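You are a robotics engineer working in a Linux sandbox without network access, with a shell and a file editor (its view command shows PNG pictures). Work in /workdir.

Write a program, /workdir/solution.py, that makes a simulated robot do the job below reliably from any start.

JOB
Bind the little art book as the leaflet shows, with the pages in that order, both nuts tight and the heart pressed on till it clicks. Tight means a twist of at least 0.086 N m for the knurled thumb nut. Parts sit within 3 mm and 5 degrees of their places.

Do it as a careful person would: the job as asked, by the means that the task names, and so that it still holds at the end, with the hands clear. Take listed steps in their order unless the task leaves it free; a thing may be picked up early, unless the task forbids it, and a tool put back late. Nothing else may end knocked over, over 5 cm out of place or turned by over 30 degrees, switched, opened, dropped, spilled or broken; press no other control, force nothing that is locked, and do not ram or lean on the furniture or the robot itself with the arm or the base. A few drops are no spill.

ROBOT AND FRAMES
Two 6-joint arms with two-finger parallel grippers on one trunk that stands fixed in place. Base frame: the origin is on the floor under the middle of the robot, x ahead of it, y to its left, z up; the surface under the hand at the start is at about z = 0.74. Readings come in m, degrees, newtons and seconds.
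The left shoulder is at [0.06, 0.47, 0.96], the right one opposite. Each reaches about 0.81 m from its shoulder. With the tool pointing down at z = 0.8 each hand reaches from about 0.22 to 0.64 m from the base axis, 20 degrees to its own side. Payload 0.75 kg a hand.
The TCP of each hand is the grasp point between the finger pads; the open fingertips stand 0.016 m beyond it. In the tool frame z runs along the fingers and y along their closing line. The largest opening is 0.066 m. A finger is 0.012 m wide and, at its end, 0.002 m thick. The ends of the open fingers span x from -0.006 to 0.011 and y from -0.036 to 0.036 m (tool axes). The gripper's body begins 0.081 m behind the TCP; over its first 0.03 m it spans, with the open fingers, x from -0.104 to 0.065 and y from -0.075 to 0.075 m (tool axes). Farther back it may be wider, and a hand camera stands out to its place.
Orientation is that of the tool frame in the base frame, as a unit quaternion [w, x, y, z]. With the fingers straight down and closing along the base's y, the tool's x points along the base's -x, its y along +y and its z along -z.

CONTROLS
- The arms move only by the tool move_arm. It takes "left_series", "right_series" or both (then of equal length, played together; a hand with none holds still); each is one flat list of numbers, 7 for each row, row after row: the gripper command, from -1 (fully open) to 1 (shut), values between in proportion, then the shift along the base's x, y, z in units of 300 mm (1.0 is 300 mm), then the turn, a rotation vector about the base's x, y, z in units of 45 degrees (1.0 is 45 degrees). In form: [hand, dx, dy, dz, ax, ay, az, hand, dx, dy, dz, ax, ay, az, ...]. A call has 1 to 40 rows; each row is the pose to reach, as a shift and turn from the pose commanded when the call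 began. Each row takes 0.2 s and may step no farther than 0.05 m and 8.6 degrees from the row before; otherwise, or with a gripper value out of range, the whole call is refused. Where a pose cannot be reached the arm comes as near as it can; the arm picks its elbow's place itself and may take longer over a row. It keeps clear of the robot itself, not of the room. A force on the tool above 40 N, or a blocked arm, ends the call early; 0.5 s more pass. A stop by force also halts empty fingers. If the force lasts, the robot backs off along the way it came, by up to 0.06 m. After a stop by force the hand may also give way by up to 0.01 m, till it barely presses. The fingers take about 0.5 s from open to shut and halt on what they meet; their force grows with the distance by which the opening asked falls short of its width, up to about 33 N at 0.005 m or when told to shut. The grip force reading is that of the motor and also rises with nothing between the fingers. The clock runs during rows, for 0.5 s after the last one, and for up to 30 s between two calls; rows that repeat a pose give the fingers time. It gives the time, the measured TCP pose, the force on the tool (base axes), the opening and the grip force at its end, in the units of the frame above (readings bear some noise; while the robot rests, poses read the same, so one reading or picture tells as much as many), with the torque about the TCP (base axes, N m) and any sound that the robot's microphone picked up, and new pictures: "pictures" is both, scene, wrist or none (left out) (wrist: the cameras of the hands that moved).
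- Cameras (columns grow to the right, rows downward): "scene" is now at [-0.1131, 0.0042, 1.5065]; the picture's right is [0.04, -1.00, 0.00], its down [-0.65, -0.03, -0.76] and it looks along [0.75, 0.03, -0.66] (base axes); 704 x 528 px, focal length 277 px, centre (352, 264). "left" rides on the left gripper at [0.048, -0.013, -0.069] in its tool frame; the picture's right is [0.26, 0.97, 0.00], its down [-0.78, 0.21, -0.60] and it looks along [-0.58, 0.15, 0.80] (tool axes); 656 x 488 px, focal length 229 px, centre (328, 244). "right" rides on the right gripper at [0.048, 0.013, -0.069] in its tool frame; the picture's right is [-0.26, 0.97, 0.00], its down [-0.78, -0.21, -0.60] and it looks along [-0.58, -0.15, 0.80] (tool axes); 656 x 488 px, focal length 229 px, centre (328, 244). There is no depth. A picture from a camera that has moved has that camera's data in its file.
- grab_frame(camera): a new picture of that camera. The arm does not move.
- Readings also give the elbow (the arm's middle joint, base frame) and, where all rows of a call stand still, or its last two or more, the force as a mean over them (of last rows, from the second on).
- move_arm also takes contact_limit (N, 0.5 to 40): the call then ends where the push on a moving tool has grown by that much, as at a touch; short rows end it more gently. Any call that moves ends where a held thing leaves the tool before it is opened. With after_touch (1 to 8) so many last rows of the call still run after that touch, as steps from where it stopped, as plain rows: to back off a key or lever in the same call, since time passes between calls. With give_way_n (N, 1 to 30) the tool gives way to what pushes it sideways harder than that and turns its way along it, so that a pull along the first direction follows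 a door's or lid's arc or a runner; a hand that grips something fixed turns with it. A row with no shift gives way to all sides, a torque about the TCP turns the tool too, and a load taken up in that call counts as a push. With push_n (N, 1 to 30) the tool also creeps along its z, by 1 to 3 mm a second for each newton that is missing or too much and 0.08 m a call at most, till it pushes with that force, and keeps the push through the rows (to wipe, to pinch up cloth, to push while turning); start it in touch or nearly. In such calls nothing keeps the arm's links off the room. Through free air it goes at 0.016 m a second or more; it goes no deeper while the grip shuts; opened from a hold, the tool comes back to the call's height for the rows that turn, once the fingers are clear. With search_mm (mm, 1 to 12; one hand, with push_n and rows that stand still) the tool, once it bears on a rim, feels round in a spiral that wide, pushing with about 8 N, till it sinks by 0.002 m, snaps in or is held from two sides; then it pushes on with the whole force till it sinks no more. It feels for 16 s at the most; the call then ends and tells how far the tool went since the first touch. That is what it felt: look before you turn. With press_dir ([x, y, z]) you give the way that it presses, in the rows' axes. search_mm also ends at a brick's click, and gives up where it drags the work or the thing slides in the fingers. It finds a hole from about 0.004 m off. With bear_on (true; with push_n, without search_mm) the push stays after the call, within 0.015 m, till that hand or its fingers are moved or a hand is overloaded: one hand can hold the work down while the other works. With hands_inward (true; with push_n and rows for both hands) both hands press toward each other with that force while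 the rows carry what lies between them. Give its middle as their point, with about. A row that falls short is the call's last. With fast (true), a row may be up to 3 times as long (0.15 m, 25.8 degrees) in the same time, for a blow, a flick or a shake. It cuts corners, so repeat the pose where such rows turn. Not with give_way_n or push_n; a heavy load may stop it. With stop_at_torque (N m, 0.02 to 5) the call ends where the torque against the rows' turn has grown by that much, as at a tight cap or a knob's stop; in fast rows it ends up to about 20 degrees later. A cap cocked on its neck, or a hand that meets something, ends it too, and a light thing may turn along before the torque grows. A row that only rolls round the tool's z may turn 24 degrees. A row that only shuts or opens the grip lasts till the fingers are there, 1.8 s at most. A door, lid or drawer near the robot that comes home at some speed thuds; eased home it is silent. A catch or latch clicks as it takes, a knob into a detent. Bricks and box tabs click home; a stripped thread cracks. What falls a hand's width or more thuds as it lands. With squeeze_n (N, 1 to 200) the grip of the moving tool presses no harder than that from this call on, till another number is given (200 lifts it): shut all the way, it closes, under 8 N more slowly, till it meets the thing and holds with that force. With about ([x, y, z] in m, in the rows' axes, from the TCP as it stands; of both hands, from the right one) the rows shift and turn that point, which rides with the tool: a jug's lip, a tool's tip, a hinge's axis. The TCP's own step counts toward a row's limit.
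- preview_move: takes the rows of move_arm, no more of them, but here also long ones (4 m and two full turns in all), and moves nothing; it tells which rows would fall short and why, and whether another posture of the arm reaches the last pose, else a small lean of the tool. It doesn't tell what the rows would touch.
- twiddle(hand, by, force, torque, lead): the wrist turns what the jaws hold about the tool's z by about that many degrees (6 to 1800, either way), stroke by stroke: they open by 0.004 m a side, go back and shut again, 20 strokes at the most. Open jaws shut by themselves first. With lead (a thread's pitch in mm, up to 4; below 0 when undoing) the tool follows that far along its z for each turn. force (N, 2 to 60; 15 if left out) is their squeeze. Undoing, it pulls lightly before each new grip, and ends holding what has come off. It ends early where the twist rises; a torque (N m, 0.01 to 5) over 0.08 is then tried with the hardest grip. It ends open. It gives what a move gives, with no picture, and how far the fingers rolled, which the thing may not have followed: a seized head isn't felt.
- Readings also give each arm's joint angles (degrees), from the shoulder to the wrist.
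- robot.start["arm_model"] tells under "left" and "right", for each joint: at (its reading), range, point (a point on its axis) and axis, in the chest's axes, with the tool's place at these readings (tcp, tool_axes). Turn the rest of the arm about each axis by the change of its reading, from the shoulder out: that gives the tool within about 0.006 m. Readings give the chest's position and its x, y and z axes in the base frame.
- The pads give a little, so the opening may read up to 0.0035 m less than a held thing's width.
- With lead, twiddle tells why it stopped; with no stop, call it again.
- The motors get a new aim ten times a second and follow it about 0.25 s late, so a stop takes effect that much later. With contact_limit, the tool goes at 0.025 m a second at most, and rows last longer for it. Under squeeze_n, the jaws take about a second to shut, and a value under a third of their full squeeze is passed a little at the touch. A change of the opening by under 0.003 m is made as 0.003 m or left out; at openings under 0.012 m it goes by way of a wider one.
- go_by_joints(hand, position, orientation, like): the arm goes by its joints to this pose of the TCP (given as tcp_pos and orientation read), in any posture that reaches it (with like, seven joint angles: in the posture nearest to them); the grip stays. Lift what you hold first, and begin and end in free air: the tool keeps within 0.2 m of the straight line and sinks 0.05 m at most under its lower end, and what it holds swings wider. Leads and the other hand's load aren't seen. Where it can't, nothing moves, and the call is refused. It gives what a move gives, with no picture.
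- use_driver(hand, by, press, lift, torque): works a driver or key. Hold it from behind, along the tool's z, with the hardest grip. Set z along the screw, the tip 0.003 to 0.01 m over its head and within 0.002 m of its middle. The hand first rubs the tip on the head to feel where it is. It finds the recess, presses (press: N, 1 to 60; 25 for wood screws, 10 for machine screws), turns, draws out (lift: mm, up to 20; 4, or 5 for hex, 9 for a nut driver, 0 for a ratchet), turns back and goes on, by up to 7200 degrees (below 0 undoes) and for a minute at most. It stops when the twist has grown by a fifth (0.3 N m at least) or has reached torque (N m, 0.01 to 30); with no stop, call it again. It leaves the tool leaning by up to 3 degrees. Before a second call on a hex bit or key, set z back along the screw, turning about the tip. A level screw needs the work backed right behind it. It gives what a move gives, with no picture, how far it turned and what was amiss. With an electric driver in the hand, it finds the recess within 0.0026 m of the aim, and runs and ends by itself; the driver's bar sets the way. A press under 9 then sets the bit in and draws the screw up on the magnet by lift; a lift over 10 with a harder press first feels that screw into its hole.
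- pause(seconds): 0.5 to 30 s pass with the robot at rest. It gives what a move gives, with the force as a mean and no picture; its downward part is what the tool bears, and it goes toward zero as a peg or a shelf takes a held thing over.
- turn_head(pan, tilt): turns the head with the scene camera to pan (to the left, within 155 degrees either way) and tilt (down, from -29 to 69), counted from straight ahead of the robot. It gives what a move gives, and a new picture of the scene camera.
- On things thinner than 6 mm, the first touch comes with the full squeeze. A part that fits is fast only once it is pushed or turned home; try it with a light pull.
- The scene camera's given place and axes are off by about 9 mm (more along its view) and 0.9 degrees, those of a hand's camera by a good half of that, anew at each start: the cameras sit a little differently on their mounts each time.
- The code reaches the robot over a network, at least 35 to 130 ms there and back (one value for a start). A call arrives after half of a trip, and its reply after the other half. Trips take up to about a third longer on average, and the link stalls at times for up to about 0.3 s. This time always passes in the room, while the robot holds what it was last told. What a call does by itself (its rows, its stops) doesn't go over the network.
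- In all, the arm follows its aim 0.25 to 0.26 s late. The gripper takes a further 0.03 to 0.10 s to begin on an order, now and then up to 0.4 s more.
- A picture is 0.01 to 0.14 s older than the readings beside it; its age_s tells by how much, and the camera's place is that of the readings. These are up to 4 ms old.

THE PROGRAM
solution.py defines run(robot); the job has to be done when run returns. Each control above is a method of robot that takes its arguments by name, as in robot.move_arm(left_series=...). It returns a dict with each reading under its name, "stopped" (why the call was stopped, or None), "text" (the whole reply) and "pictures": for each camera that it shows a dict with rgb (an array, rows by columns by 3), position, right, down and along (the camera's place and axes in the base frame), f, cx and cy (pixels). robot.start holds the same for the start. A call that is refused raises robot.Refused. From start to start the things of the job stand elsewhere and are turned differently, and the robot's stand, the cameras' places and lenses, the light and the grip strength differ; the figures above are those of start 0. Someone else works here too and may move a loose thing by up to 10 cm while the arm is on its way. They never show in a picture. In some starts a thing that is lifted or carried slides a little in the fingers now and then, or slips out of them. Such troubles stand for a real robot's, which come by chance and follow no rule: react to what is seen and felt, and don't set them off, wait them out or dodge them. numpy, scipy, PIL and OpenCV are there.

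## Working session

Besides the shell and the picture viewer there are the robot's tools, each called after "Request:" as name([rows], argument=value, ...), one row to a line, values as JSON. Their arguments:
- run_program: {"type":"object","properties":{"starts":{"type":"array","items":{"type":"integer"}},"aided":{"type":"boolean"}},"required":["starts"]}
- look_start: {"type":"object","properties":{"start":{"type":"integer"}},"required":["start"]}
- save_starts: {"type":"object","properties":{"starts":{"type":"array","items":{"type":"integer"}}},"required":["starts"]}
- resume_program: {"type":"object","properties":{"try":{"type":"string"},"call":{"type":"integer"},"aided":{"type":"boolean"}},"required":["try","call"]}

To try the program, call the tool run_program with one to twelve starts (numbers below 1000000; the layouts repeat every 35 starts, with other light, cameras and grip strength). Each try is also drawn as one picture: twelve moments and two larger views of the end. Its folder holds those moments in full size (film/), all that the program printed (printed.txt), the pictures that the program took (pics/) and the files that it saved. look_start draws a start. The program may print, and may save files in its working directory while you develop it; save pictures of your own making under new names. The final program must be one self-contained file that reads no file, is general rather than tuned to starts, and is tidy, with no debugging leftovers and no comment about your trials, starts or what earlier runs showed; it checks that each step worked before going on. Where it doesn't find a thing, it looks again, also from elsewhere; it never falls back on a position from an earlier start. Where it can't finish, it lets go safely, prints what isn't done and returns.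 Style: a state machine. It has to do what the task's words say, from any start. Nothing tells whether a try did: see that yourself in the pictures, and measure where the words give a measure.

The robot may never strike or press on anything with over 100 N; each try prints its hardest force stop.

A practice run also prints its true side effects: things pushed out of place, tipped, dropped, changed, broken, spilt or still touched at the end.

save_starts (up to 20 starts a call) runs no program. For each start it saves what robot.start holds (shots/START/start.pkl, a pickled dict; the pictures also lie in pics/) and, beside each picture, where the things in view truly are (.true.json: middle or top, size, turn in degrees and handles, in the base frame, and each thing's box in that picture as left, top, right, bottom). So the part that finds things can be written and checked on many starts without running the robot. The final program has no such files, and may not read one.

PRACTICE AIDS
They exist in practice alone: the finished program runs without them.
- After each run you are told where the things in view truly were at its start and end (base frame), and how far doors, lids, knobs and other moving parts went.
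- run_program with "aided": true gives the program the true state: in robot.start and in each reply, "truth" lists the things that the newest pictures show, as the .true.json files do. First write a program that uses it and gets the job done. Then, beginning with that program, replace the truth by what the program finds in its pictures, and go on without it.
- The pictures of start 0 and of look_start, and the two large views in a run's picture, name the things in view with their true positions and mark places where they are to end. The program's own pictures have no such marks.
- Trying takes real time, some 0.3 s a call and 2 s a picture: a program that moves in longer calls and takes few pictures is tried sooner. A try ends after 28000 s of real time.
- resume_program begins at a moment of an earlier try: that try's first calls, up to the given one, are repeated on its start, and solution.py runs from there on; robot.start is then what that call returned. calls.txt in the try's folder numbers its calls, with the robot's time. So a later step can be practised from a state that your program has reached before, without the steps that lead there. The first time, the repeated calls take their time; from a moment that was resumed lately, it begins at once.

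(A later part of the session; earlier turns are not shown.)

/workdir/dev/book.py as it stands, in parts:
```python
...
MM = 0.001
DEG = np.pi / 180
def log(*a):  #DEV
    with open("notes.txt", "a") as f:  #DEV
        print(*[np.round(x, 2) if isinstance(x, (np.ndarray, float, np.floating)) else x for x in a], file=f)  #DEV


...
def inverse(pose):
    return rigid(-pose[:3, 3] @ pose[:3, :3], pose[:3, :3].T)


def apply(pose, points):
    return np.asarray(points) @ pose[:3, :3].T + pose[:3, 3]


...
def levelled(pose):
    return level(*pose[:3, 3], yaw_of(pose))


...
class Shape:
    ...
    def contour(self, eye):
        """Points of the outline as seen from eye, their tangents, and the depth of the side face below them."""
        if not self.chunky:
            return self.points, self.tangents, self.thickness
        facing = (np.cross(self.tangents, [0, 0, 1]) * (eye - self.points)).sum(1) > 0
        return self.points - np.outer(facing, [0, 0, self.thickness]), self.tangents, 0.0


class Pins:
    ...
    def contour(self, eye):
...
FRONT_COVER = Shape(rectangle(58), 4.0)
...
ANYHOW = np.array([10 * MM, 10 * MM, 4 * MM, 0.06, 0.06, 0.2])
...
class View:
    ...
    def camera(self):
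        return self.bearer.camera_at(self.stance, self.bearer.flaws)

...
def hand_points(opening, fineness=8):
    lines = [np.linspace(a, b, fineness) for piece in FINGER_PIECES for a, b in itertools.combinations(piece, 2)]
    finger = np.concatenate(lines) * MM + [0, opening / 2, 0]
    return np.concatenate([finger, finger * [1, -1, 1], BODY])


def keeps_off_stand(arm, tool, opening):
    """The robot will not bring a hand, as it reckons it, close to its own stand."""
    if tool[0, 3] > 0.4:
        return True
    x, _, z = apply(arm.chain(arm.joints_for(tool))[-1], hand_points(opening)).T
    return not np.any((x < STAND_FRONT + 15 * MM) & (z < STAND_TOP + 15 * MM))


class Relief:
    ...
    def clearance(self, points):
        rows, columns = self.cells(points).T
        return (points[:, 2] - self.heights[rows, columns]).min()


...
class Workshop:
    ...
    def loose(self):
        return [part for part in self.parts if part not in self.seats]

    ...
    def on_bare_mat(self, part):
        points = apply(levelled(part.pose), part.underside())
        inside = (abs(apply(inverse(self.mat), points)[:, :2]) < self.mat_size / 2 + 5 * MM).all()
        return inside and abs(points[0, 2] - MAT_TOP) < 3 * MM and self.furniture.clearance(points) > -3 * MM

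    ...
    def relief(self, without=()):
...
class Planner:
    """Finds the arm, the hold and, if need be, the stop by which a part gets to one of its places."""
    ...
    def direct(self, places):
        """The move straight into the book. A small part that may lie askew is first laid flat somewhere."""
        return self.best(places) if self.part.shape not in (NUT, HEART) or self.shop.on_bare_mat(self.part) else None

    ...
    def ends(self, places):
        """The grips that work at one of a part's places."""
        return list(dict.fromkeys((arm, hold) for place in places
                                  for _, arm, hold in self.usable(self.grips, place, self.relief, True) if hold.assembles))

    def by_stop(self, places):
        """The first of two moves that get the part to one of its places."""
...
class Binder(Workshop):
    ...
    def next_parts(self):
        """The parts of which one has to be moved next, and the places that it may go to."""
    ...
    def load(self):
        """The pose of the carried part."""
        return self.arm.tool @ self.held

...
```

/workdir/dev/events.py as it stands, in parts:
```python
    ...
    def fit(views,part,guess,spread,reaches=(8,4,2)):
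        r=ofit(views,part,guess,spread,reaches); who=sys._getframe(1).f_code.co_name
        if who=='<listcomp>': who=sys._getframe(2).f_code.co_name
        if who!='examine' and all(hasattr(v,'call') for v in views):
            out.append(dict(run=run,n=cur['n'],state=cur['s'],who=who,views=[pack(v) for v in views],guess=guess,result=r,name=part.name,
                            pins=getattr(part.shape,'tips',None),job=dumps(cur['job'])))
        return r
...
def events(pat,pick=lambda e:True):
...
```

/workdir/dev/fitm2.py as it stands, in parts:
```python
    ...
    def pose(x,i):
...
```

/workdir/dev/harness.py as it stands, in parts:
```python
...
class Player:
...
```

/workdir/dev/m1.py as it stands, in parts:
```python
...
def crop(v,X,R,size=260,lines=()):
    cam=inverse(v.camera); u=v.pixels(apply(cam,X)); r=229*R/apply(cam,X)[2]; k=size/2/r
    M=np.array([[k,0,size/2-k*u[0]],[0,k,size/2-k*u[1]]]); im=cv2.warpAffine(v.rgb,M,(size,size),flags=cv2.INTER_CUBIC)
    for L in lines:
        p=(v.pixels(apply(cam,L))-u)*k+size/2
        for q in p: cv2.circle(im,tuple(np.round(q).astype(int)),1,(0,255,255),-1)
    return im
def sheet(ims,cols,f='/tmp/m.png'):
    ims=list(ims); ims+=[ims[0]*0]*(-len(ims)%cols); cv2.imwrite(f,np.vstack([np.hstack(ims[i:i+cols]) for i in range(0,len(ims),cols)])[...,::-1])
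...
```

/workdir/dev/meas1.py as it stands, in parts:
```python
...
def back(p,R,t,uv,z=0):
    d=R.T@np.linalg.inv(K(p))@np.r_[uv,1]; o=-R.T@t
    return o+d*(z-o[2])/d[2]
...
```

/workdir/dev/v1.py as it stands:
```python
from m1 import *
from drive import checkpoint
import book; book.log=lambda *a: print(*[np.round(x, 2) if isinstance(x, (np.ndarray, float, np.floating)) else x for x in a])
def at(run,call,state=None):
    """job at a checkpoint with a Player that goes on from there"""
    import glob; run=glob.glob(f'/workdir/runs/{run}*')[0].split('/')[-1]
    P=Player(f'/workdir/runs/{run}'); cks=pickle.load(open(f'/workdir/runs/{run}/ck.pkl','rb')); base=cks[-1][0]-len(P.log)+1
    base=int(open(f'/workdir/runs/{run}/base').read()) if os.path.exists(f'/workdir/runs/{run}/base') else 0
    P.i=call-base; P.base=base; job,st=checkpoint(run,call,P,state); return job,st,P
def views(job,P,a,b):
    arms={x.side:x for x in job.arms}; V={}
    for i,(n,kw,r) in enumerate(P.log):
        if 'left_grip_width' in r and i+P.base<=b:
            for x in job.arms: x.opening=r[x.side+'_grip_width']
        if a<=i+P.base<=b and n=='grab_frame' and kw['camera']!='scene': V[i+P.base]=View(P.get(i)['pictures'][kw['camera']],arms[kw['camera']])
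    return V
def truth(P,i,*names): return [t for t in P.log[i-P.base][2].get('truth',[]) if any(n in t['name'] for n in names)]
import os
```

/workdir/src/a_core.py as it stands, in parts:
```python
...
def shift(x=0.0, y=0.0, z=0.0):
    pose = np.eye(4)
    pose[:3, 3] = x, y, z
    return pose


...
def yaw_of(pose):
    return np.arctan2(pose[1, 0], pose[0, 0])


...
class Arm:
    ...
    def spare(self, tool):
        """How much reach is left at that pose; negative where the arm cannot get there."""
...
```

```bash
cd /workdir; for r in 029 030 031 032; do echo == $r; cat runs/${r}_start14/solution.py | head -60; grep -v "  home \|homed" runs/${r}_start14/notes.txt | cut -c1-190 | tail -45; done 2>&1 | tail -210
```

```text
== 029
import sys; sys.path.insert(0,'/workdir/dev')
from drive import *
def after(self):
    arm=self.move.arm
    def show(tag):
        q=arm.ideal_joints(arm.aim)[5]
        T=[arm.reply[arm.side+'_ft_torque'][2]]+[self.robot.pause(seconds=.5)[arm.side+'_ft_torque'][2] for _ in range(3)]
        v=self.snap(arm); p,c,s=fit([v],self.front,self.front.pose,np.array([.005,.005,.0005,.005,.005,.2]),(12,6,3,2)); self.place_book(p); b=f'book {yaw_of(p)/DEG:.1f} {(p[:3,3]*1000).round(1)} {c}'
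        log(tag,arm.tool[:3,3] * 1000, arm.force, T, 'J6',arm.joints[5]/DEG, 'lag',(q-arm.joints[5])/DEG, arm.reply['left_gripper_force'], arm.reply['stopped'],[l for l in arm.reply['text'].split('\n') if not l.startswith(('left','right','chest','head','t:'))],b)
    show('stop')
    for k in range(18):
        arm.play([arm.aim@turn('z',a*DEG) for a in (0,0,0,2,4,6,8,10,10)],push_n=15 if k<9 else 25,bear_on=True); show('more')
def run(robot):
    drive(robot,("028_start14",941),after=after)
  cover 113 0.89 [-1.49 -0.2  -0.64] [-0.88  0.97  0.12]
  nut 36 0.56 [-35.05   0.37  11.99]
   STOPPED stopped in row 21 (left hand): the torque grew by the amount asked; the commanded pose is now the measured one []
  rolled -150.44 stopped in row 21 (left hand): the torque grew by the amount asked; the commanded pose is now the measured one [0.07, -0.12, -0.15] [ 0.2 -0.3  2.6]
@ 957 DONE
stop [357.09 108.1  820.34] [ 0.2 -0.3  2.6] [-0.15, -0.08, -0.05, -0.07] J6 7.71 lag 0.05 26.1 stopped in row 21 (left hand): the torque grew by the amount asked; the commanded pose is now 
more [361.86 105.76 817.97] [-3.7  5.6 15.2] [0.04, 0.03, 0.05, 0.04] J6 -0.79 lag -1.45 25.8 None [] book -94.1 [358.2  70.8 800.6] 39
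more [362.18 103.97 817.38] [-2.2  2.1 14.2] [0.15, 0.08, 0.07, 0.06] J6 -10.62 lag -1.62 25.9 None [] book -94.8 [358.   70.1 800.4] 34
more [362.47 102.8  817.19] [-2.   2.3 14.4] [0.08, 0.09, 0.1, 0.05] J6 -20.49 lag -1.75 25.8 None [] book -95.2 [358.6  69.7 800.7] 31
more [362.78 102.2  817.09] [-1.8  2.1 13.6] [0.07, 0.05, 0.06, 0.05] J6 -30.6 lag -1.64 25.9 None [] book -95.3 [358.6  69.2 800.6] 39
more [362.89 101.91 817.  ] [-1.7  0.6 15.6] [0.16, 0.13, 0.12, 0.05] J6 -40.07 lag -2.17 25.4 None [] book -95.9 [358.6  68.6 801.2] 41
more [362.89 101.71 817.  ] [ 0.   0.2 16.9] [0.14, 0.09, 0.06, 0.07] J6 -50.49 lag -1.75 26.3 None [] book -96.1 [358.7  68.3 801.2] 39
more [362.78 101.51 817.  ] [-1.5  2.1 15.1] [0.14, 0.09, 0.04, 0.05] J6 -60.75 lag -1.49 26.2 None [] book -96.4 [358.9  67.9 801.3] 32
more [362.81 101.4  817.  ] [-1.1  0.7 13.1] [0.12, 0.09, 0.04, 0.07] J6 -70.75 lag -1.49 26.7 None [] book -96.5 [359.   67.3 800.9] 23
more [362.89 101.31 816.9 ] [-0.1  0.2 17.5] [0.09, 0.07, 0.04, 0.03] J6 -80.79 lag -1.44 25.7 None [] book -96.6 [359.9  68.  802.3] 25
more [364.04 100.32 816.42] [-4.2  4.5 27.4] [0.12, 0.05, 0.07, 0.05] J6 -90.7 lag -1.54 26.1 None [] book -97.8 [361.9  65.7 802.4] 23
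more [365.57  98.56 816.45] [-3.4  4.8 25.9] [0.08, 0.02, 0.0, -0.01] J6 -100.99 lag -1.25 26.3 None [] book -100.8 [361.8  64.6 800.8] 24
more [366.68  97.69 816.15] [-3.8  3.1 27. ] [0.12, 0.08, 0.07, 0.07] J6 -110.67 lag -1.57 26.4 None [] book -102.2 [363.1  63.8 801. ] 17
more [367.81  97.09 816.16] [-1.5  3.3 26.2] [0.07, 0.08, 0.06, 0.06] J6 -120.87 lag -1.37 25.9 None [] book -103.2 [363.6  62.3 801. ] 17
more [368.42  96.5  815.86] [-3.5  3.3 25.6] [0.13, 0.08, 0.02, 0.07] J6 -130.45 lag -1.79 25.6 None [] book -101.9 [365.8  60.6 803.2] 33
more [369.32  95.93 815.98] [-2.5  2.7 26.1] [0.15, 0.07, 0.06, 0.04] J6 -140.77 lag -1.47 26.1 None [] book -102.5 [366.5  59.5 803.6] 31
more [369.97  95.51 815.78] [-1.8  1.5 26.6] [0.15, 0.08, 0.09, 0.07] J6 -150.86 lag -1.38 25.8 None [] book -102.3 [366.1  58.2 802. ] 37
more [370.36  95.23 815.89] [-0.9  1.6 25.1] [0.17, 0.14, 0.1, 0.05] J6 -160.6 lag -1.64 25.7 None [] book -101.9 [365.9  58.7 801.2] 46
more [370.98  94.72 815.99] [ 0.6  0.7 27.3] [0.15, 0.13, 0.1, 0.07] J6 -170.7 lag -1.54 25.7 None [] book -102.8 [365.1  58.  800.7] 45
== 030
import sys; sys.path.insert(0,'/workdir/dev')
from drive import *
def after(self):
    arm=self.move.arm; tot=0
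    def show(tag):
        q=arm.ideal_joints(arm.aim)[5]
        T=np.dot(arm.reply[arm.side+'_ft_torque'],-pose_read(arm.reply,arm.side)[:3,2])
        r=self.robot.grab_frame(camera='left')
        tr={t['name']:t for t in r['truth'] if t['name'] in('front cover','knurled thumb nut') and t['centre'][2]>.79} if not isinstance(r['truth'],dict) else r['truth']
        if tot==0: log(tr)
        log(tag,tot,arm.tool[:3,3] * 1000, arm.force, T, 'J6',arm.joints[5]/DEG, 'lag',(q-arm.joints[5])/DEG, arm.reply['stopped'],[l for l in arm.reply['text'].split('\n') if not l.startswith(('left','right','chest','head','t:'))],[(t['yaw'],t['centre'][2]) for t in tr.values()])
    show('stop')
    for k in range(36):
        if arm.joints[5]<-145*DEG:
            arm.take_aim(); arm.set_opening(.034); arm.glide(shift(z=.03)@arm.tool)
            v=self.snap(arm); p,c,s=fit([v],self.front,self.front.pose,np.array([.01,.01,.0005,.005,.005,.3]),(30,20,12,6,3,2)); self.place_book(p)
            self.grip_nut(); show('regrip')
        arm.play([arm.aim@turn('z',a*DEG) for a in (0,4,8,12,16,20)],push_n=18,bear_on=True); tot+=20; show('more')
def run(robot):
    drive(robot,("029_start14",957),after=after)
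{'front cover': {'name': 'front cover', 'centre': [0.333, 0.072, 0.801], 'size': [0.11, 0.058, 0.008], 'yaw': -93.0, 'tilt': 2, 'foot_top_z': [0.795, 0.807]}, 'knurled thumb nut': {'name': '
stop 0 [357.09 108.1  820.34] [ 0.2 -0.3  2.6] -0.15 J6 7.71 lag 0.05 stopped in row 21 (left hand): the torque grew by the amount asked; the commanded pose is now the measured one ['stopped
more 20 [361.27 104.35 816.99] [-4.4  4.5 18.1] 0.16 J6 -10.82 lag -1.42 None [] [(-94.0, 0.801), (-88.0, 0.806)]
more 40 [360.67 102.77 817.19] [-2.9  2.9 17.6] 0.15 J6 -30.48 lag -1.75 None [] [(-95.0, 0.801), (-106.0, 0.806)]
more 60 [360.48 102.17 817.01] [-3.5  3.  18.5] 0.12 J6 -50.47 lag -1.76 None [] [(-95.0, 0.801), (-125.0, 0.806)]
more 80 [359.98 102.07 816.92] [-3.4  3.5 20.1] 0.14 J6 -70.66 lag -1.58 None [] [(-96.0, 0.801), (-145.0, 0.806)]
more 100 [359.78 102.07 816.9 ] [-3.7  2.3 18.4] 0.15 J6 -90.53 lag -1.71 None [] [(-96.0, 0.801), (-165.0, 0.806)]
more 120 [360.17 102.38 816.7 ] [-2.9  3.1 17.7] 0.15 J6 -110.58 lag -1.66 None [] [(-97.0, 0.801)]
more 140 [360.98 102.79 816.39] [-3.2  4.1 17.7] 0.14 J6 -130.5 lag -1.74 None [] [(-97.0, 0.801)]
more 160 [362.43 103.11 816.3 ] [-2.   2.9 16.5] 0.13 J6 -150.89 lag -1.35 None [] [(-98.0, 0.801)]
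  cover 117 0.87 [-0.64  0.51 -1.2 ] [-0.82  1.71 -0.2 ]
  nut 36 0.56 [-35.22  -0.06  11.56]
regrip 160 [365.45 101.75 821.44] [ 1.8 -0.5  4.8] -0.04 J6 158.22 lag 0.47 None [] [(-98.0, 0.801), (135.0, 0.806)]
more 180 [366.42  99.16 816.97] [-2.1  4.8 17.7] 0.08 J6 139.12 lag -0.42 None [] [(-98.0, 0.801), (128.0, 0.806)]
more 200 [366.31  98.17 816.89] [-2.9  4.6 17.4] 0.15 J6 119.03 lag -0.34 None [] [(-99.0, 0.8), (108.0, 0.805)]
more 220 [366.12  97.98 816.8 ] [-3.2  3.9 18.3] 0.15 J6 99.05 lag -0.35 None [] [(-99.0, 0.8), (88.0, 0.805)]
more 240 [365.11  97.16 816.7 ] [-5.1  2.6 19.7] 0.29 J6 79.51 lag -0.82 None [] [(-100.0, 0.8), (78.0, 0.805)]
more 260 [362.91  97.02 816.42] [-5.7  6.3 19.5] 0.14 J6 59.14 lag -0.45 None [] [(-101.0, 0.8), (77.0, 0.805)]
more 280 [364.32  97.94 816.61] [-3.5  2.6 17.2] 0.25 J6 39.3 lag -0.6 None [] [(-103.0, 0.8), (74.0, 0.805)]
   STOPPED stopped in row 6 (left hand): the held thing left the tool; the commanded pose is now the measured one []
more 300 [364.71  98.44 816.98] [-0.7  1.6  2.7] -0.08 J6 24.85 lag 0.08 stopped in row 6 (left hand): the held thing left the tool; the commanded pose is now the measured one ['stopped in r
more 320 [366.37  94.47 815.95] [-5.6  6.1 20.8] 0.14 J6 5.87 lag -0.94 None [] [(-109.0, 0.801), (90.0, 0.805)]
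more 340 [366.56  91.72 816.08] [-2.9  3.4 15.2] 0.08 J6 -14.39 lag -0.68 None [] [(-109.0, 0.801), (94.0, 0.806)]
more 360 [367.39  89.94 816.19] [-3.7  3.  18.2] 0.09 J6 -34.07 lag -1.0 None [] [(-110.0, 0.801), (94.0, 0.805)]
more 380 [368.11  89.14 816.19] [-3.9  1.2 19. ] 0.08 J6 -54.16 lag -0.91 None [] [(-110.0, 0.801)]
more 400 [368.12  89.34 816.18] [-4.8  3.4 18.1] 0.12 J6 -74.2 lag -0.87 None [] [(-111.0, 0.8)]
more 420 [368.19  91.35 816.18] [-4.3  3.7 18.9] 0.23 J6 -93.61 lag -1.46 None [] [(-111.0, 0.8)]
more 440 [368.09  92.43 815.95] [-4.3  4.4 18.6] 0.14 J6 -113.78 lag -1.29 None [] [(-112.0, 0.801), (103.0, 0.805)]
more 460 [368.83  91.55 815.87] [-3.3  3.  17.6] 0.05 J6 -134.38 lag -0.69 None [] [(-112.0, 0.8), (117.0, 0.806)]
more 480 [369.43  90.56 815.89] [-2.6  2.  18.1] 0.02 J6 -154.37 lag -0.69 None [] [(-113.0, 0.8), (116.0, 0.806)]
  cover 8 0.06 [ 4.31  7.33 -1.27] [-13.21   2.69  -4.14]
Traceback (most recent call last):
  File "/workdir/dev/drive.py", line 35, in drive
    if after: after(job)
              ~~~~~^^^^^
  File "solution.py", line 17, in after
    self.grip_nut(); show('regrip')
    ~~~~~~~~~~~~~^^
  File "/workdir/dev/book.py", line 1533, in grip_nut
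    cover = self.find_cover(views)
  File "/workdir/dev/book.py", line 1494, in find_cover
    raise Setback("the book is not where it was")
book.Setback: the book is not where it was

== 031
import sys; sys.path.insert(0,'/workdir/dev')
from drive import *
def after(self):
    arm=self.move.arm; D=[]
    arm.take_aim()
    def rec():
        D.append((arm.ideal_joints(arm.aim),arm.joints,arm.force,np.array(arm.reply['left_ft_torque']),arm.tool))
    rec(); out=arm.outward(arm.tool); side=np.cross(UP,out)
    for st in [-UP]*5+[-out]*3+[side,side,-side,-side,-side,-side,side,side]+[out]*3+[UP]*5:
        arm.play([shift(*st*.004)@arm.aim]*2); rec()
    pickle.dump(D,open('D.pkl','wb'))
def run(robot):
    drive(robot,("029_start14",957),after=after)
grep: runs/031_start14/notes.txt: No such file or directory
== 032
import sys; sys.path.insert(0,'/workdir/dev')
from drive import *
def after(self):
    arm=self.move.arm; tot=0
    def show(tag,pic=True):
        q=arm.ideal_joints(arm.aim)[5]; tr={}
        if pic:
            r=self.robot.grab_frame(camera='left')
            tr={t['name']:t for t in r['truth'] if t['name'] in('front cover','knurled thumb nut') and t['centre'][2]>.79}
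        log(tag,tot,(arm.tool[:3,3] * 1000).round(1), arm.force, arm.twist,'lag',(q-arm.joints[5])/DEG, arm.opening*1000,arm.reply['stopped'],[l for l in arm.reply['text'].split('\n') if not l.startswith(('left','right','chest','head','t:'))],[t['yaw'] for t in tr.values()])
    arm.take_aim(); arm.set_opening(.034); arm.glide(shift(z=.03)@arm.tool)
    self.grip_nut(-1.5*MM); show('regrip')
    arm.bear_down(16,1.5*MM); show('pressed',False)
    arm.bear_down(16); show('pressed',False)
    for k in range(40):
        a=20 if k<7 else 6
        if arm.roll(a*DEG,3.1*DEG) or arm.joints[5]<-155*DEG: break
        tot+=a; show('more',k%3==0)
        if tot>250: break
    arm.bear_down(0); show('eased'); arm.set_opening(.034); show('open'); arm.glide(shift(z=.03)@arm.tool); show('up')
    self.robot.pause(seconds=20); show('later')
def run(robot):
    drive(robot,("029_start14",957),after=after)
  cover 109 0.89 [-0.26 -0.74 -1.  ] [-1.05  1.88 -0.64]
  nut 35 0.55 [-34.89   0.07  12.27]
regrip 0 [356.6 108.3 818.4] [ 1.3 -0.6  6.2] 0.01 lag 0.21 19.7 None [] [-93.0, -86.0]
pressed 0 [356.8 108.3 818.2] [ 0.1 -0.3 13.8] 0.01 lag -0.0 19.7 None [] []
pressed 0 [356.8 108.3 818.2] [ 1.2 -2.  13.5] 0.04 lag 0.02 19.7 None [] []
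more 20 [356.9 108.5 817.1] [ 3.2 -2.6 12.4] 0.1 lag -0.57 20.0 None [] [-93.0, -101.0]
more 40 [357.  108.6 817.1] [ 1.2 -1.4 12.6] 0.09 lag -0.55 20.0 None [] []
more 60 [357.1 108.7 817. ] [-1.2  0.  11.1] 0.09 lag -0.53 20.0 None [] []
more 80 [357.  108.8 816.9] [-0.3 -0.9 10.6] 0.11 lag -0.63 20.0 None [] [-93.0, -161.0]
more 100 [357.  108.7 816.8] [ 1.1 -1.9 12.3] 0.08 lag -0.66 20.0 None [] []
more 120 [357.  108.6 816.8] [ 1.  -1.  11.4] 0.16 lag -0.39 20.0 None [] []
more 140 [356.8 108.6 816.8] [-0.3 -0.6 10.6] 0.16 lag -0.28 20.0 None [] [-93.0, 139.0]
more 146 [356.8 108.6 816.7] [ 0.8 -0.7 11.2] 0.13 lag -0.36 20.0 None [] []
more 152 [356.7 108.6 816.7] [ 1.  -0.7 12.3] 0.13 lag -0.46 20.0 None [] []
more 158 [356.7 108.6 816.7] [ 0.2 -0.3 12.4] 0.14 lag -0.66 20.0 None [] [-93.0, 121.0]
more 164 [356.6 108.7 816.7] [ 0.8 -1.2 10.8] 0.14 lag -0.45 20.0 None [] []
more 170 [356.5 108.7 816.7] [ 0.6 -0.7 12.3] 0.12 lag -0.65 20.0 None [] []
more 176 [356.5 108.8 816.7] [ 1.2 -0.3 11.3] 0.14 lag -0.63 20.0 None [] [-94.0, 103.0]
more 182 [356.4 108.8 816.6] [ 1.4 -0.8 10.8] 0.12 lag -0.62 20.0 None [] []
more 188 [356.1 108.9 816.6] [-0.1 -0.8 10.7] 0.11 lag -0.56 20.0 None [] []
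more 194 [356.1 109.  816.6] [-0.4 -0.2 10.9] 0.12 lag -0.76 20.0 None [] [-94.0, 85.0]
more 200 [355.8 109.3 816.5] [-1.5  0.1 10.9] 0.27 lag -0.87 20.0 None [] []
more 206 [355.9 109.4 816.5] [ 0.4  0.5 11.1] 0.2 lag -0.78 20.0 None [] []
more 212 [355.8 109.  816.4] [-0.2 -1.  11. ] 0.14 lag -0.47 20.0 None [] [-94.0, 84.0]
more 218 [355.4 108.6 816. ] [-1.2  0.8 11.9] 0.18 lag -0.84 20.0 None [] []
more 224 [355.6 109.1 816. ] [ 0.4 -0.1 12.5] 0.22 lag -0.52 19.7 None [] []
more 230 [356.  109.3 816.2] [ 0.2 -1.  13.1] 0.19 lag -0.46 19.7 None [] [-95.0, 83.0]
more 236 [356.4 109.6 816.1] [ 0.8 -0.9 14.3] 0.24 lag -0.65 19.7 None [] []
more 242 [357.  110.1 816.2] [-0.8  1.   9.6] 0.26 lag -0.57 19.7 None [] []
more 248 [357.6 110.9 816.4] [ 1.5  0.3 12.3] 0.22 lag -0.44 20.0 None [] [-96.0]
more 254 [358.9 111.  816.1] [ 0.9 -0.1 12.5] 0.16 lag -0.55 19.7 None [] []
eased 254 [358.9 110.9 816.3] [ 0.3 -0.1 -1. ] -0.04 lag 0.29 19.7 None [] [-96.0]
open 254 [359.2 110.6 816.4] [-0.2  0.1 -1.1] 0.01 lag 0.28 33.8 None [] [-95.0]
up 254 [359.5 110.2 846. ] [-0.7  0.3 -2.7] -0.02 lag 0.03 33.8 None [] [-95.0]
later 254 [359.5 110.2 846. ] [-0.7  0.3 -2.7] -0.02 lag 0.03 33.8 None [] [-95.0]
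```

```bash
cd /workdir/dev; cat > /tmp/a.py <<'E'
import sys; sys.path.insert(0,'/workdir/dev')
from v1 import *
from collections import Counter
for run,lo in (('038_start14',880),('038_start3',900),('032_start14',0)):
  P=Player(f'/workdir/runs/{run}'); P.base=0; C=Counter()
  for i,(n,kw,r) in enumerate(P.log):
    if i>lo and 'truth' in r and n=='grab_frame':
        C[tuple(sorted(Counter(t['name'] for t in r['truth']).items()))]+=1
  print(run)
  for k,v in C.most_common(6): print('  ',v,k)
E
python3 /tmp/a.py | cut -c1-400; ls ../runs/038_start3/pics | tail -4
```

```text
038_start14
   71 (('back cover', 1), ('front cover', 1), ('painted page', 7), ('spacer strip', 7))
038_start3
   75 (('back cover', 1), ('front cover', 1), ('painted page', 7), ('spacer strip', 7))
032_start14
   5 (('back cover', 1), ('front cover', 1), ('painted page', 7), ('spacer strip', 7))
   4 (('back cover', 1), ('front cover', 1), ('knurled thumb nut', 1), ('painted page', 7), ('spacer strip', 6))
   2 (('back cover', 1), ('front cover', 1), ('knurled thumb nut', 2), ('painted page', 7), ('spacer strip', 5))
   2 (('art book leaflet', 1), ('back cover', 1), ('binding board', 1), ('front cover', 1), ('knurled thumb nut', 1), ('painted page', 7))
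   1 (('back cover', 1), ('binding board', 1), ('front cover', 1), ('knurled thumb nut', 1), ('painted page', 7))
   1 (('art book leaflet', 1), ('back cover', 1), ('binding board', 1), ('front cover', 1), ('knurled thumb nut', 1), ('painted page', 7), ('spacer strip', 2))
991_left.json
991_left.png
993_left.json
993_left.png
```

```bash
cd /workdir/dev; cat > /tmp/a.py <<'E'
import sys; sys.path.insert(0,'/workdir/dev')
from v1 import *
from collections import Counter
for run,lo in (('038_start14',0),('039_start14',0)):
  P=Player(f'/workdir/runs/{run}'); P.base=0; C=Counter(); first={}
  for i,(n,kw,r) in enumerate(P.log):
    if i>=lo and 'truth' in r:
        k=(n,)+tuple(sorted(Counter(t['name'][:5] for t in r['truth']).items())); C[k]+=1; first.setdefault(k,i)
  print(run)
  for k,v in C.most_common(14): print('  ',v,first[k],k)
E
python3 /tmp/a.py | cut -c1-250
```

```text
038_start14
   1157 2 ('move_arm', ('back ', 1), ('front', 1), ('paint', 7), ('space', 7))
   199 7 ('grab_frame', ('back ', 1), ('front', 1), ('paint', 7), ('space', 7))
   26 1 ('go_by_joints', ('back ', 1), ('front', 1), ('paint', 7), ('space', 7))
   1 0 ('start', ('back ', 1), ('front', 1), ('paint', 7), ('space', 7))
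   1 5 ('turn_head', ('back ', 1), ('front', 1), ('paint', 7), ('space', 7))
039_start14
   351 2 ('move_arm', ('back ', 1), ('front', 1), ('paint', 7), ('space', 7))
   73 7 ('grab_frame', ('back ', 1), ('front', 1), ('paint', 7), ('space', 7))
   3 1 ('go_by_joints', ('back ', 1), ('front', 1), ('paint', 7), ('space', 7))
   1 0 ('start', ('back ', 1), ('front', 1), ('paint', 7), ('space', 7))
   1 5 ('turn_head', ('back ', 1), ('front', 1), ('paint', 7), ('space', 7))
```

```bash
cd /workdir; cd dev; cat > s14.py <<'E'
from events import *
import book
R={}; ims=[]
for k,(e,job,V) in enumerate(events('038*',lambda e:e['name']=='front cover' and e['who']in('find_book','in_hand') and e['result'][2]>.45)):
    sp=ANYHOW*[1,1,.5,1,1,1]; row=[]
    tr=[t for t in e['P'].log[V[0].call][2]['truth'] if 'front' in t['name']][0]
    for ch in(False,True):
        FRONT_COVER.chunky=ch
        p,c,s=fit(V,job.front,e['guess'],sp,(12,6,4,2,2)); r=Rotation.from_matrix(inverse(levelled(p))[:3,:3]@p[:3,:3]).as_rotvec()/DEG
        row+=[s,(p[2,3]-e['guess'][2,3])*1e3,r[0],r[1],*(apply(p,FRONT_COVER.middle)[:2]-tr['centre'][:2])*1e3]
        if k%25==0 and e['who']!='in_hand': ims.append(crop(V[0],apply(p,FRONT_COVER.middle),.075,360,[apply(p,FRONT_COVER.contour(apply(inverse(p),V[0].camera[:3,3]))[0])]))
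    R.setdefault((e['state'],e['who'],e['tag'].split(':')[0] if e['state']=='TIGHTEN' else ''),[]).append(row)
for k,A in R.items():
    A=np.array(A); print(k,len(A),A[:,:6].mean(0),A[:,4:6].std(0),'|',A[:,6:].mean(0),A[:,10:].std(0))
sheet(ims,4)
E
python3 s14.py
```

```text
('THREAD', 'in_hand', '') 18 [ 0.88 -0.04  0.2   0.16 -0.22  0.19] [3.26 3.34] | [ 0.88 -0.04  0.2   0.16 -0.22  0.19] [3.26 3.34]
('SCREW', 'find_book', '') 19 [ 0.95 -0.6   0.05 -0.38  0.09 -0.  ] [3.19 2.73] | [ 0.95 -1.16  0.62 -0.5  -0.57  0.27] [3.3  2.87]
('TIGHTEN', 'find_book', '10') 8 [ 0.8  -1.71 -0.09 -0.5  -0.45 -2.9 ] [0.4  0.19] | [ 0.78 -0.97  1.2  -0.52 -0.61 -3.03] [0.38 0.27]
('TIGHTEN', 'find_book', '12') 15 [ 0.87 -1.59 -0.98 -0.59 -6.65  0.94] [0.41 0.25] | [ 0.85 -0.35  0.89 -0.33 -6.83  0.87] [0.41 0.25]
('PRESS', 'find_book', '') 5 [ 0.9  -1.91 -2.33 -1.15 -1.41  2.33] [3.45 1.82] | [ 0.86 -1.97 -2.2  -1.15 -1.14  2.15] [4.04 2.1 ]
('CHECK', 'find_book', '') 5 [ 0.82 -2.23 -2.61 -0.42 -1.27  2.1 ] [3.78 1.94] | [ 0.76 -2.27 -2.76 -0.37 -1.23  2.07] [3.8  1.92]
('TIGHTEN', 'find_book', '14') 16 [ 0.85 -1.75 -0.89 -0.69  0.39  2.48] [0.34 0.29] | [ 0.85 -1.24  0.03 -0.64  0.24  2.42] [0.33 0.29]
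('TIGHTEN', 'find_book', '15') 17 [ 0.82 -2.05 -0.92 -0.33 -1.43 -0.63] [0.37 0.32] | [ 0.81 -1.22  0.35 -0.56 -1.53 -0.52] [0.35 0.43]
('TIGHTEN', 'find_book', '16') 17 [ 0.85 -2.31 -1.6  -0.37  4.13 -2.36] [0.3  0.32] | [ 0.85 -1.71 -0.52 -0.52  4.01 -2.27] [0.3  0.42]
('TIGHTEN', 'find_book', '19') 15 [ 0.89 -1.76 -1.37 -0.34 -2.6   5.55] [0.42 0.26] | [ 0.89 -0.79  0.04 -0.61 -2.7   5.62] [0.39 0.27]
('TIGHTEN', 'find_book', '3') 15 [ 0.86 -1.57 -1.03 -0.34  4.42  1.33] [0.28 0.32] | [ 0.85 -1.2  -0.18 -0.46  4.27  1.49] [0.27 0.52]
('TIGHTEN', 'find_book', '7') 3 [ 0.89 -2.26 -0.56 -0.33  0.99 -4.71] [0.23 0.09] | [ 0.88 -1.17  1.34 -0.19  0.81 -4.92] [0.17 0.16]
('TIGHTEN', 'find_book', '9') 12 [ 0.86 -2.65 -0.36 -0.26 -0.84  1.36] [0.28 0.39] | [ 0.83 -0.64  2.51  0.04 -1.12  0.96] [0.25 0.37]
```

View /tmp/m.png

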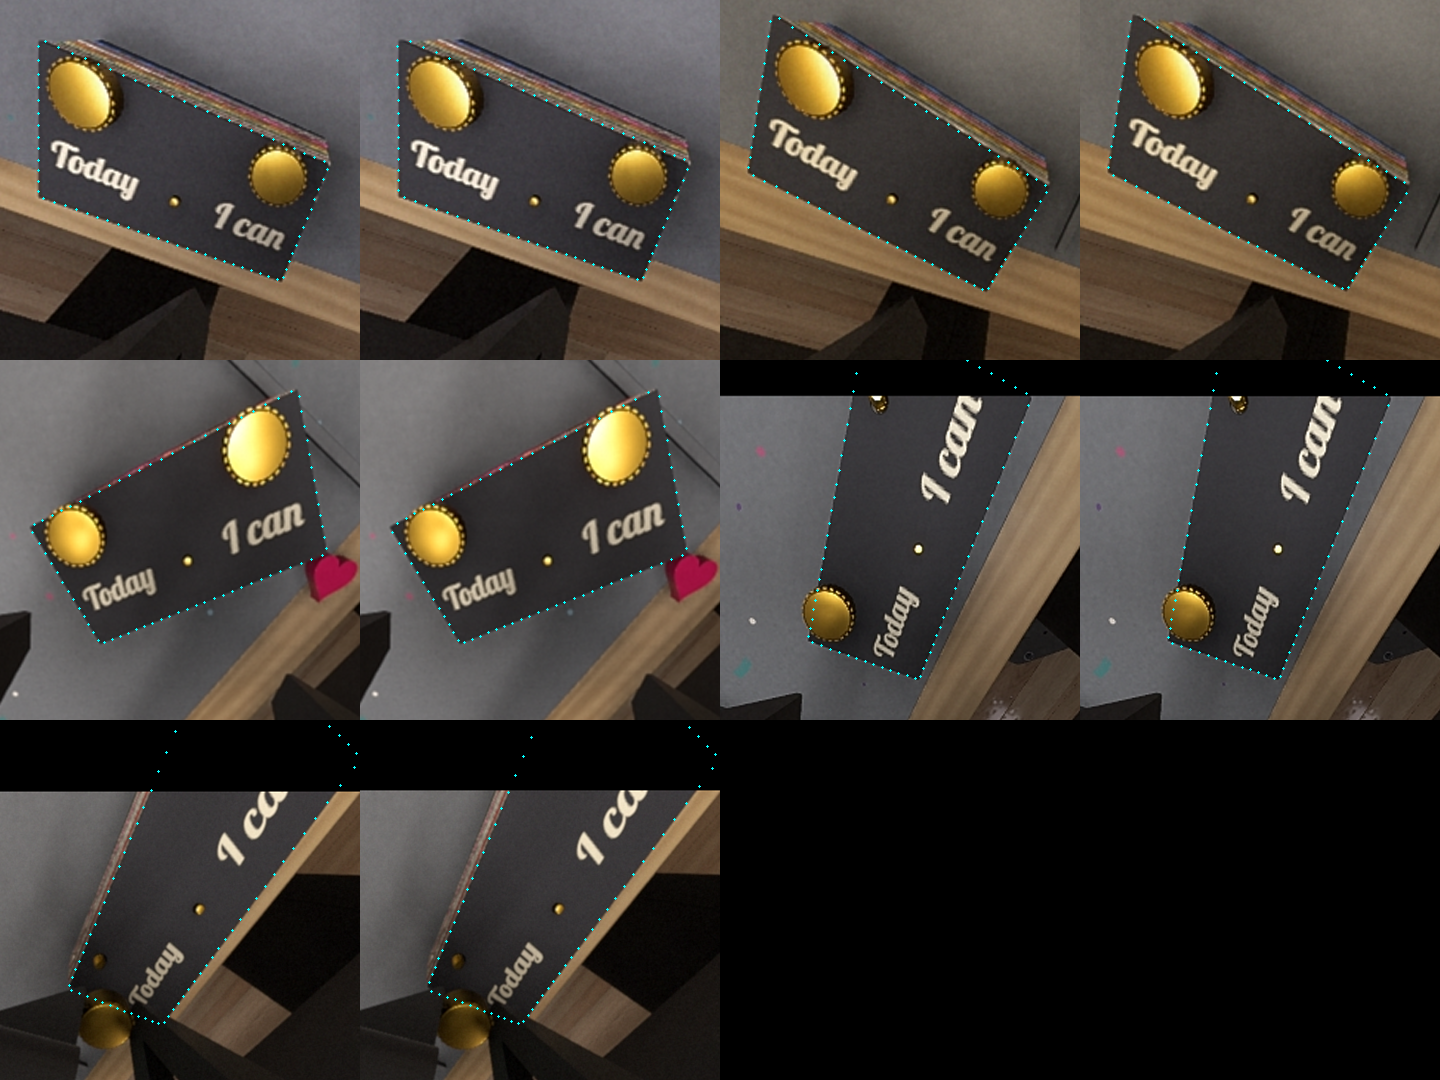

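```bash
cd /workdir; tail -n +978 runs/038_start9/notes.txt | grep -v "  home \|homed\|lifted\|seen\|sunk\|gripped" | awk '!/examine/ || ($0 ~ /front cover/ && $6>0.45) || /nut|heart/' | cut -c1-170 | head -60
```

```text
  searched 0.12 4 ['front cover']
   examine nut 5 109 0.68 [2.49] [372.02  87.47 757.83] [  1.45   3.36 -91.78]
   examine front cover 4 138 0.56 [0.12 0.6  1.65 0.41] [326.64 336.75 753.99] [  2.58  -0.07 178.05]
   examine front cover 1 48 0.63 [0.22 0.21 0.71 0.13] [544.21 335.59 751.8 ] [  9.28   1.15 177.38]
   examine front cover 4 138 0.56 [0.12 0.6  1.65 0.41] [326.64 336.75 753.99] [  2.58  -0.07 178.05]
   examine front cover 1 48 0.63 [0.22 0.21 0.71 0.13] [544.21 335.59 751.8 ] [  9.28   1.15 177.38]
   examine front cover 1 36 0.53 [0.1  1.79 0.28 0.76] [271.32 -44.82 813.59] [-0.01  0.   88.11]
   examine front cover 1 36 0.53 [0.1  1.79 0.28 0.76] [271.32 -44.82 813.59] [-0.01  0.   88.11]
  searched 0.25 10 ['front cover']
   examine nut 5 113 0.71 [2.5] [371.94  87.44 757.83] [  1.98   3.59 -91.72]
   examine heart 6 89 0.52 [3.18] [583.74 219.83 756.85] [-3.35  5.88  3.06]
   examine front cover 1 30 0.51 [0.2  2.03 1.62 1.78] [219.89  11.2  759.13] [ -1.94   1.78 -90.31]
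   examine front cover 1 30 0.51 [0.2  2.03 1.62 1.78] [219.89  11.2  759.13] [ -1.94   1.78 -90.31]
   examine front cover 2 52 0.51 [0.07 1.09 0.95 0.6 ] [312.67 -91.12 760.79] [ -2.19   0.47 178.31]
   examine front cover 1 36 0.53 [0.1  1.79 0.28 0.76] [271.32 -44.82 813.59] [-0.01  0.   88.11]
  searched 0.9 27 ['front cover']
@ 1357 FINISH 1487
@ 1358 DONE 1492
```

```bash
cd /workdir; grep -n "^@" runs/038_start9/notes.txt | tail -8; grep -n -A8 "^@ 12[5-9][0-9] LOCATE" runs/038_start9/notes.txt | cut -c1-170 | head -30; cd dev; cat > /tmp/a.py <<'E'
import sys; sys.path.insert(0,'/workdir/dev')
from v1 import *
cks=pickle.load(open('/workdir/runs/038_start9/ck.pkl','rb')); n=[c[0] for c in cks if c[1]=='LOCATE'][-1]
job,st,P=at('038_start9',n,'LOCATE')
V=views(job,P,n,n+40); print(list(V))
sheet([cv2.resize(v.rgb,(492,366)) for v in V.values()][:9],3)
E
python3 /tmp/a.py
```

```text
906:@ 1203 PLAN 1265
907:@ 1203 TIGHTEN 1265
916:@ 1224 PLAN 1297
917:@ 1224 TIGHTEN 1297
940:@ 1267 LOCATE 1401
942:@ 1273 SEARCH 1405
1064:@ 1357 FINISH 1487
1065:@ 1358 DONE 1492
940:@ 1267 LOCATE 1401
941-   examine front cover 2 14 0.1 [0.6  1.56 1.78 1.95] [322.02  53.24 812.44] [ 16.64   8.44 -91.71]
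942-@ 1273 SEARCH 1405
943-   examine nut 3 67 0.7 [1.95] [372.13  87.25 758.09] [  1.26   2.7  -91.83]
944-   examine front cover 1 27 0.45 [0.14 1.94 1.45 1.65] [218.05   9.64 750.81] [  2.32  -0.47 -89.58]
945-   examine front cover 1 17 0.38 [1.63 1.91 2.06 1.77] [271.36  62.43 753.76] [ 0.05 -1.69 87.01]
946-   examine front cover 1 20 0.26 [0.6  1.68 1.11 1.97] [217.67 115.74 750.53] [ -3.56  -0.57 -88.94]
947-   examine front cover 2 48 0.4 [0.07 1.45 1.14 1.18] [265.66 -97.8  750.35] [ 0.21 -0.17 88.08]
948-   examine front cover 2 51 0.48 [0.17 0.47 0.94 0.36] [322.   185.98 757.46] [ -2.06   0.33 177.87]
[1271, 1273, 1276, 1279, 1283, 1286, 1289, 1292, 1295, 1299, 1302, 1305]
```

View /tmp/m.png

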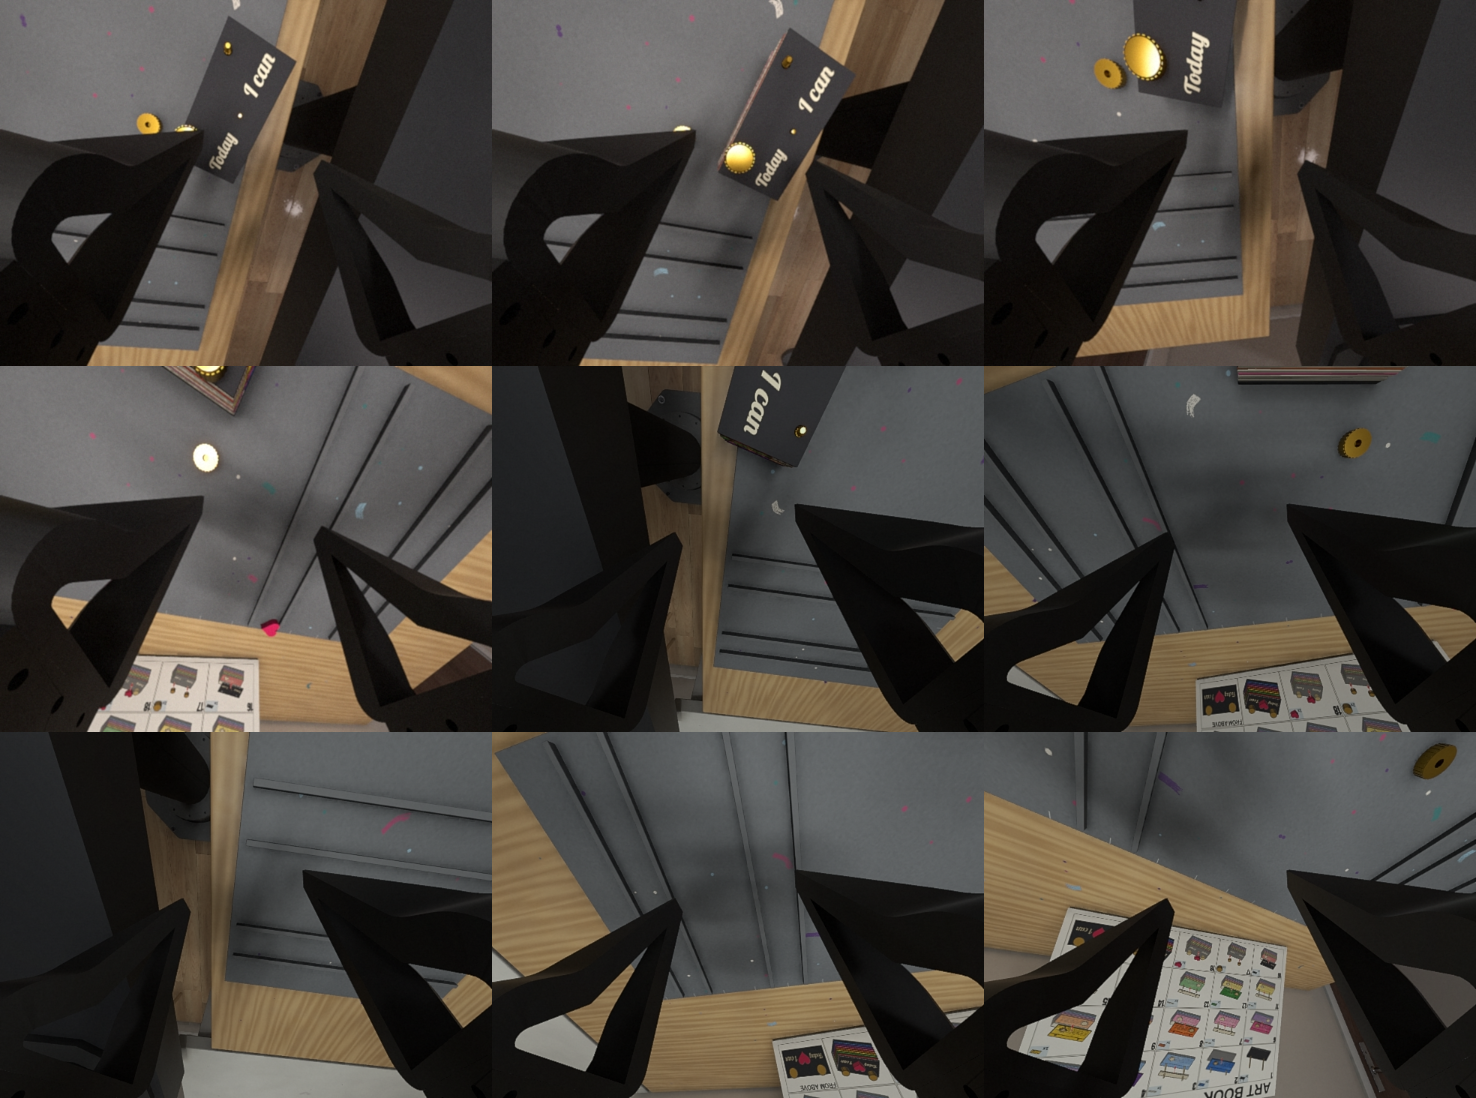

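```bash
cd /workdir/dev; grep "PLAN nut\|PLAN heart\|site\|SETBACK" ../runs/038_start1[06]/notes.txt | cut -c1-150; cat > /tmp/a.py <<'E'
import sys; sys.path.insert(0,'/workdir/dev')
from v1 import *
from collections import Counter
for run in('038_start10','038_start16'):
    cks=pickle.load(open(f'/workdir/runs/{run}/ck.pkl','rb')); n=[c[0] for c in cks if c[1]=='PLAN'][-1]
    job,st,P=at(run,n,'PLAN')
    print(run,n,[(p.name,(p.middle*1000).round(0),round(yaw_of(p.pose)/DEG),round(np.degrees(np.arccos(p.pose[2,2])))) for p in job.loose],job.back.middle*1000,yaw_of(job.back.pose)/DEG,'mat',job.mat[:2,3],job.mat_size)
    part=job.loose[0]; pl=Planner(job,part); print(len(pl.starts),job.on_bare_mat(part))
    C=Counter()
    for arm,hold in pl.grips:
        tool=part.pose@hold.tool
        C[arm.side,arm.spare(tool)>=6*MM and arm.spare(shift(z=45*MM)@tool)>=0, pl.relief.clearance(apply(tool,hand_points(hold.opening)))>=-MM, keeps_off_stand(arm,tool,hold.opening)]+=1
    print(C)
    parts,places=job.next_parts(); print(len(pl.ends(places)), pl.direct(places), pl.by_stop(places))
E
python3 /tmp/a.py
```

```text
../runs/038_start10/notes.txt:site [308.21  65.25 752.  ]
../runs/038_start10/notes.txt:PLAN nut left aside [269.86  81.57 757.43] [369.82 116.37 757.5 ] 0.16
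../runs/038_start10/notes.txt:PLAN nut left direct [369.82 116.37 757.5 ] [324.39  90.6  813.  ] 0.01
../runs/038_start10/notes.txt:SETBACK TIGHTEN Setback('the book is not where it was') 
../runs/038_start16/notes.txt:site [301.38 134.68 752.  ]
../runs/038_start16/notes.txt:PLAN heart left aside [231.   214.35 756.09] [278.28 238.76 756.5 ] 3.03
../runs/038_start16/notes.txt:SETBACK PICK Setback('the fingers have not closed on the heart') 
../runs/038_start16/notes.txt:PLAN heart left aside [210.43 218.84 750.02] [277.47 252.14 756.5 ] 2.02
../runs/038_start16/notes.txt:PLAN nut left direct [390.76 282.03 757.32] [314.1  167.17 813.  ] 0.01
../runs/038_start16/notes.txt:PLAN nut left direct [353.36 233.22 756.79] [311.49  90.92 813.  ] 0.0
../runs/038_start16/notes.txt:SETBACK SCREW Setback('the nut does not show in the hand') 
../runs/038_start16/notes.txt:SETBACK SCREW Setback('the nut does not show in the hand') 
../runs/038_start16/notes.txt:SETBACK SCREW Setback('the nut does not show in the hand') 
../runs/038_start16/notes.txt:PLAN nut left direct [354.62 232.66 755.44] [311.31  90.94 813.  ] 0.0
../runs/038_start16/notes.txt:SETBACK TIGHTEN Setback('the book is not where it was') 
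038_start10 1055 [('nut', array([255., -44., 755.]), -1, 13), ('heart', array([382.,  72., 758.]), 30, 0)] [284.27  59.32 752.  ] -103.95277649415382 mat [0.42 0.03] [0.76 0.3 ]
0 False
Counter({('right', np.True_, np.False_, False): 65, ('left', np.True_, np.False_, False): 62, ('right', np.True_, np.False_, True): 61, ('left', np.True_, np.False_, True): 47, ('left', np.False_, np.False_, True): 29, ('left', False, np.False_, False): 24, ('right', False, np.False_, True): 23, ('right', np.False_, np.False_, False): 13, ('left', np.True_, np.True_, False): 6, ('right', np.True_, np.True_, False): 5, ('right', False, np.True_, False): 1})
48 None None
038_start16 1385 [('heart', array([211., 219., 748.]), 39, 11)] [307.66 123.88 752.  ] -110.5461388846965 mat [0.4  0.19] [0.76 0.3 ]
0 False
Counter({('right', np.False_, np.False_, False): 156, ('left', np.True_, np.False_, False): 105, ('left', np.True_, np.False_, True): 33, ('left', np.False_, np.False_, False): 24, ('right', np.True_, np.False_, False): 8, ('left', np.True_, np.True_, False): 4, ('right', np.False_, np.True_, False): 4, ('left', False, np.False_, True): 2})
14 None None
```

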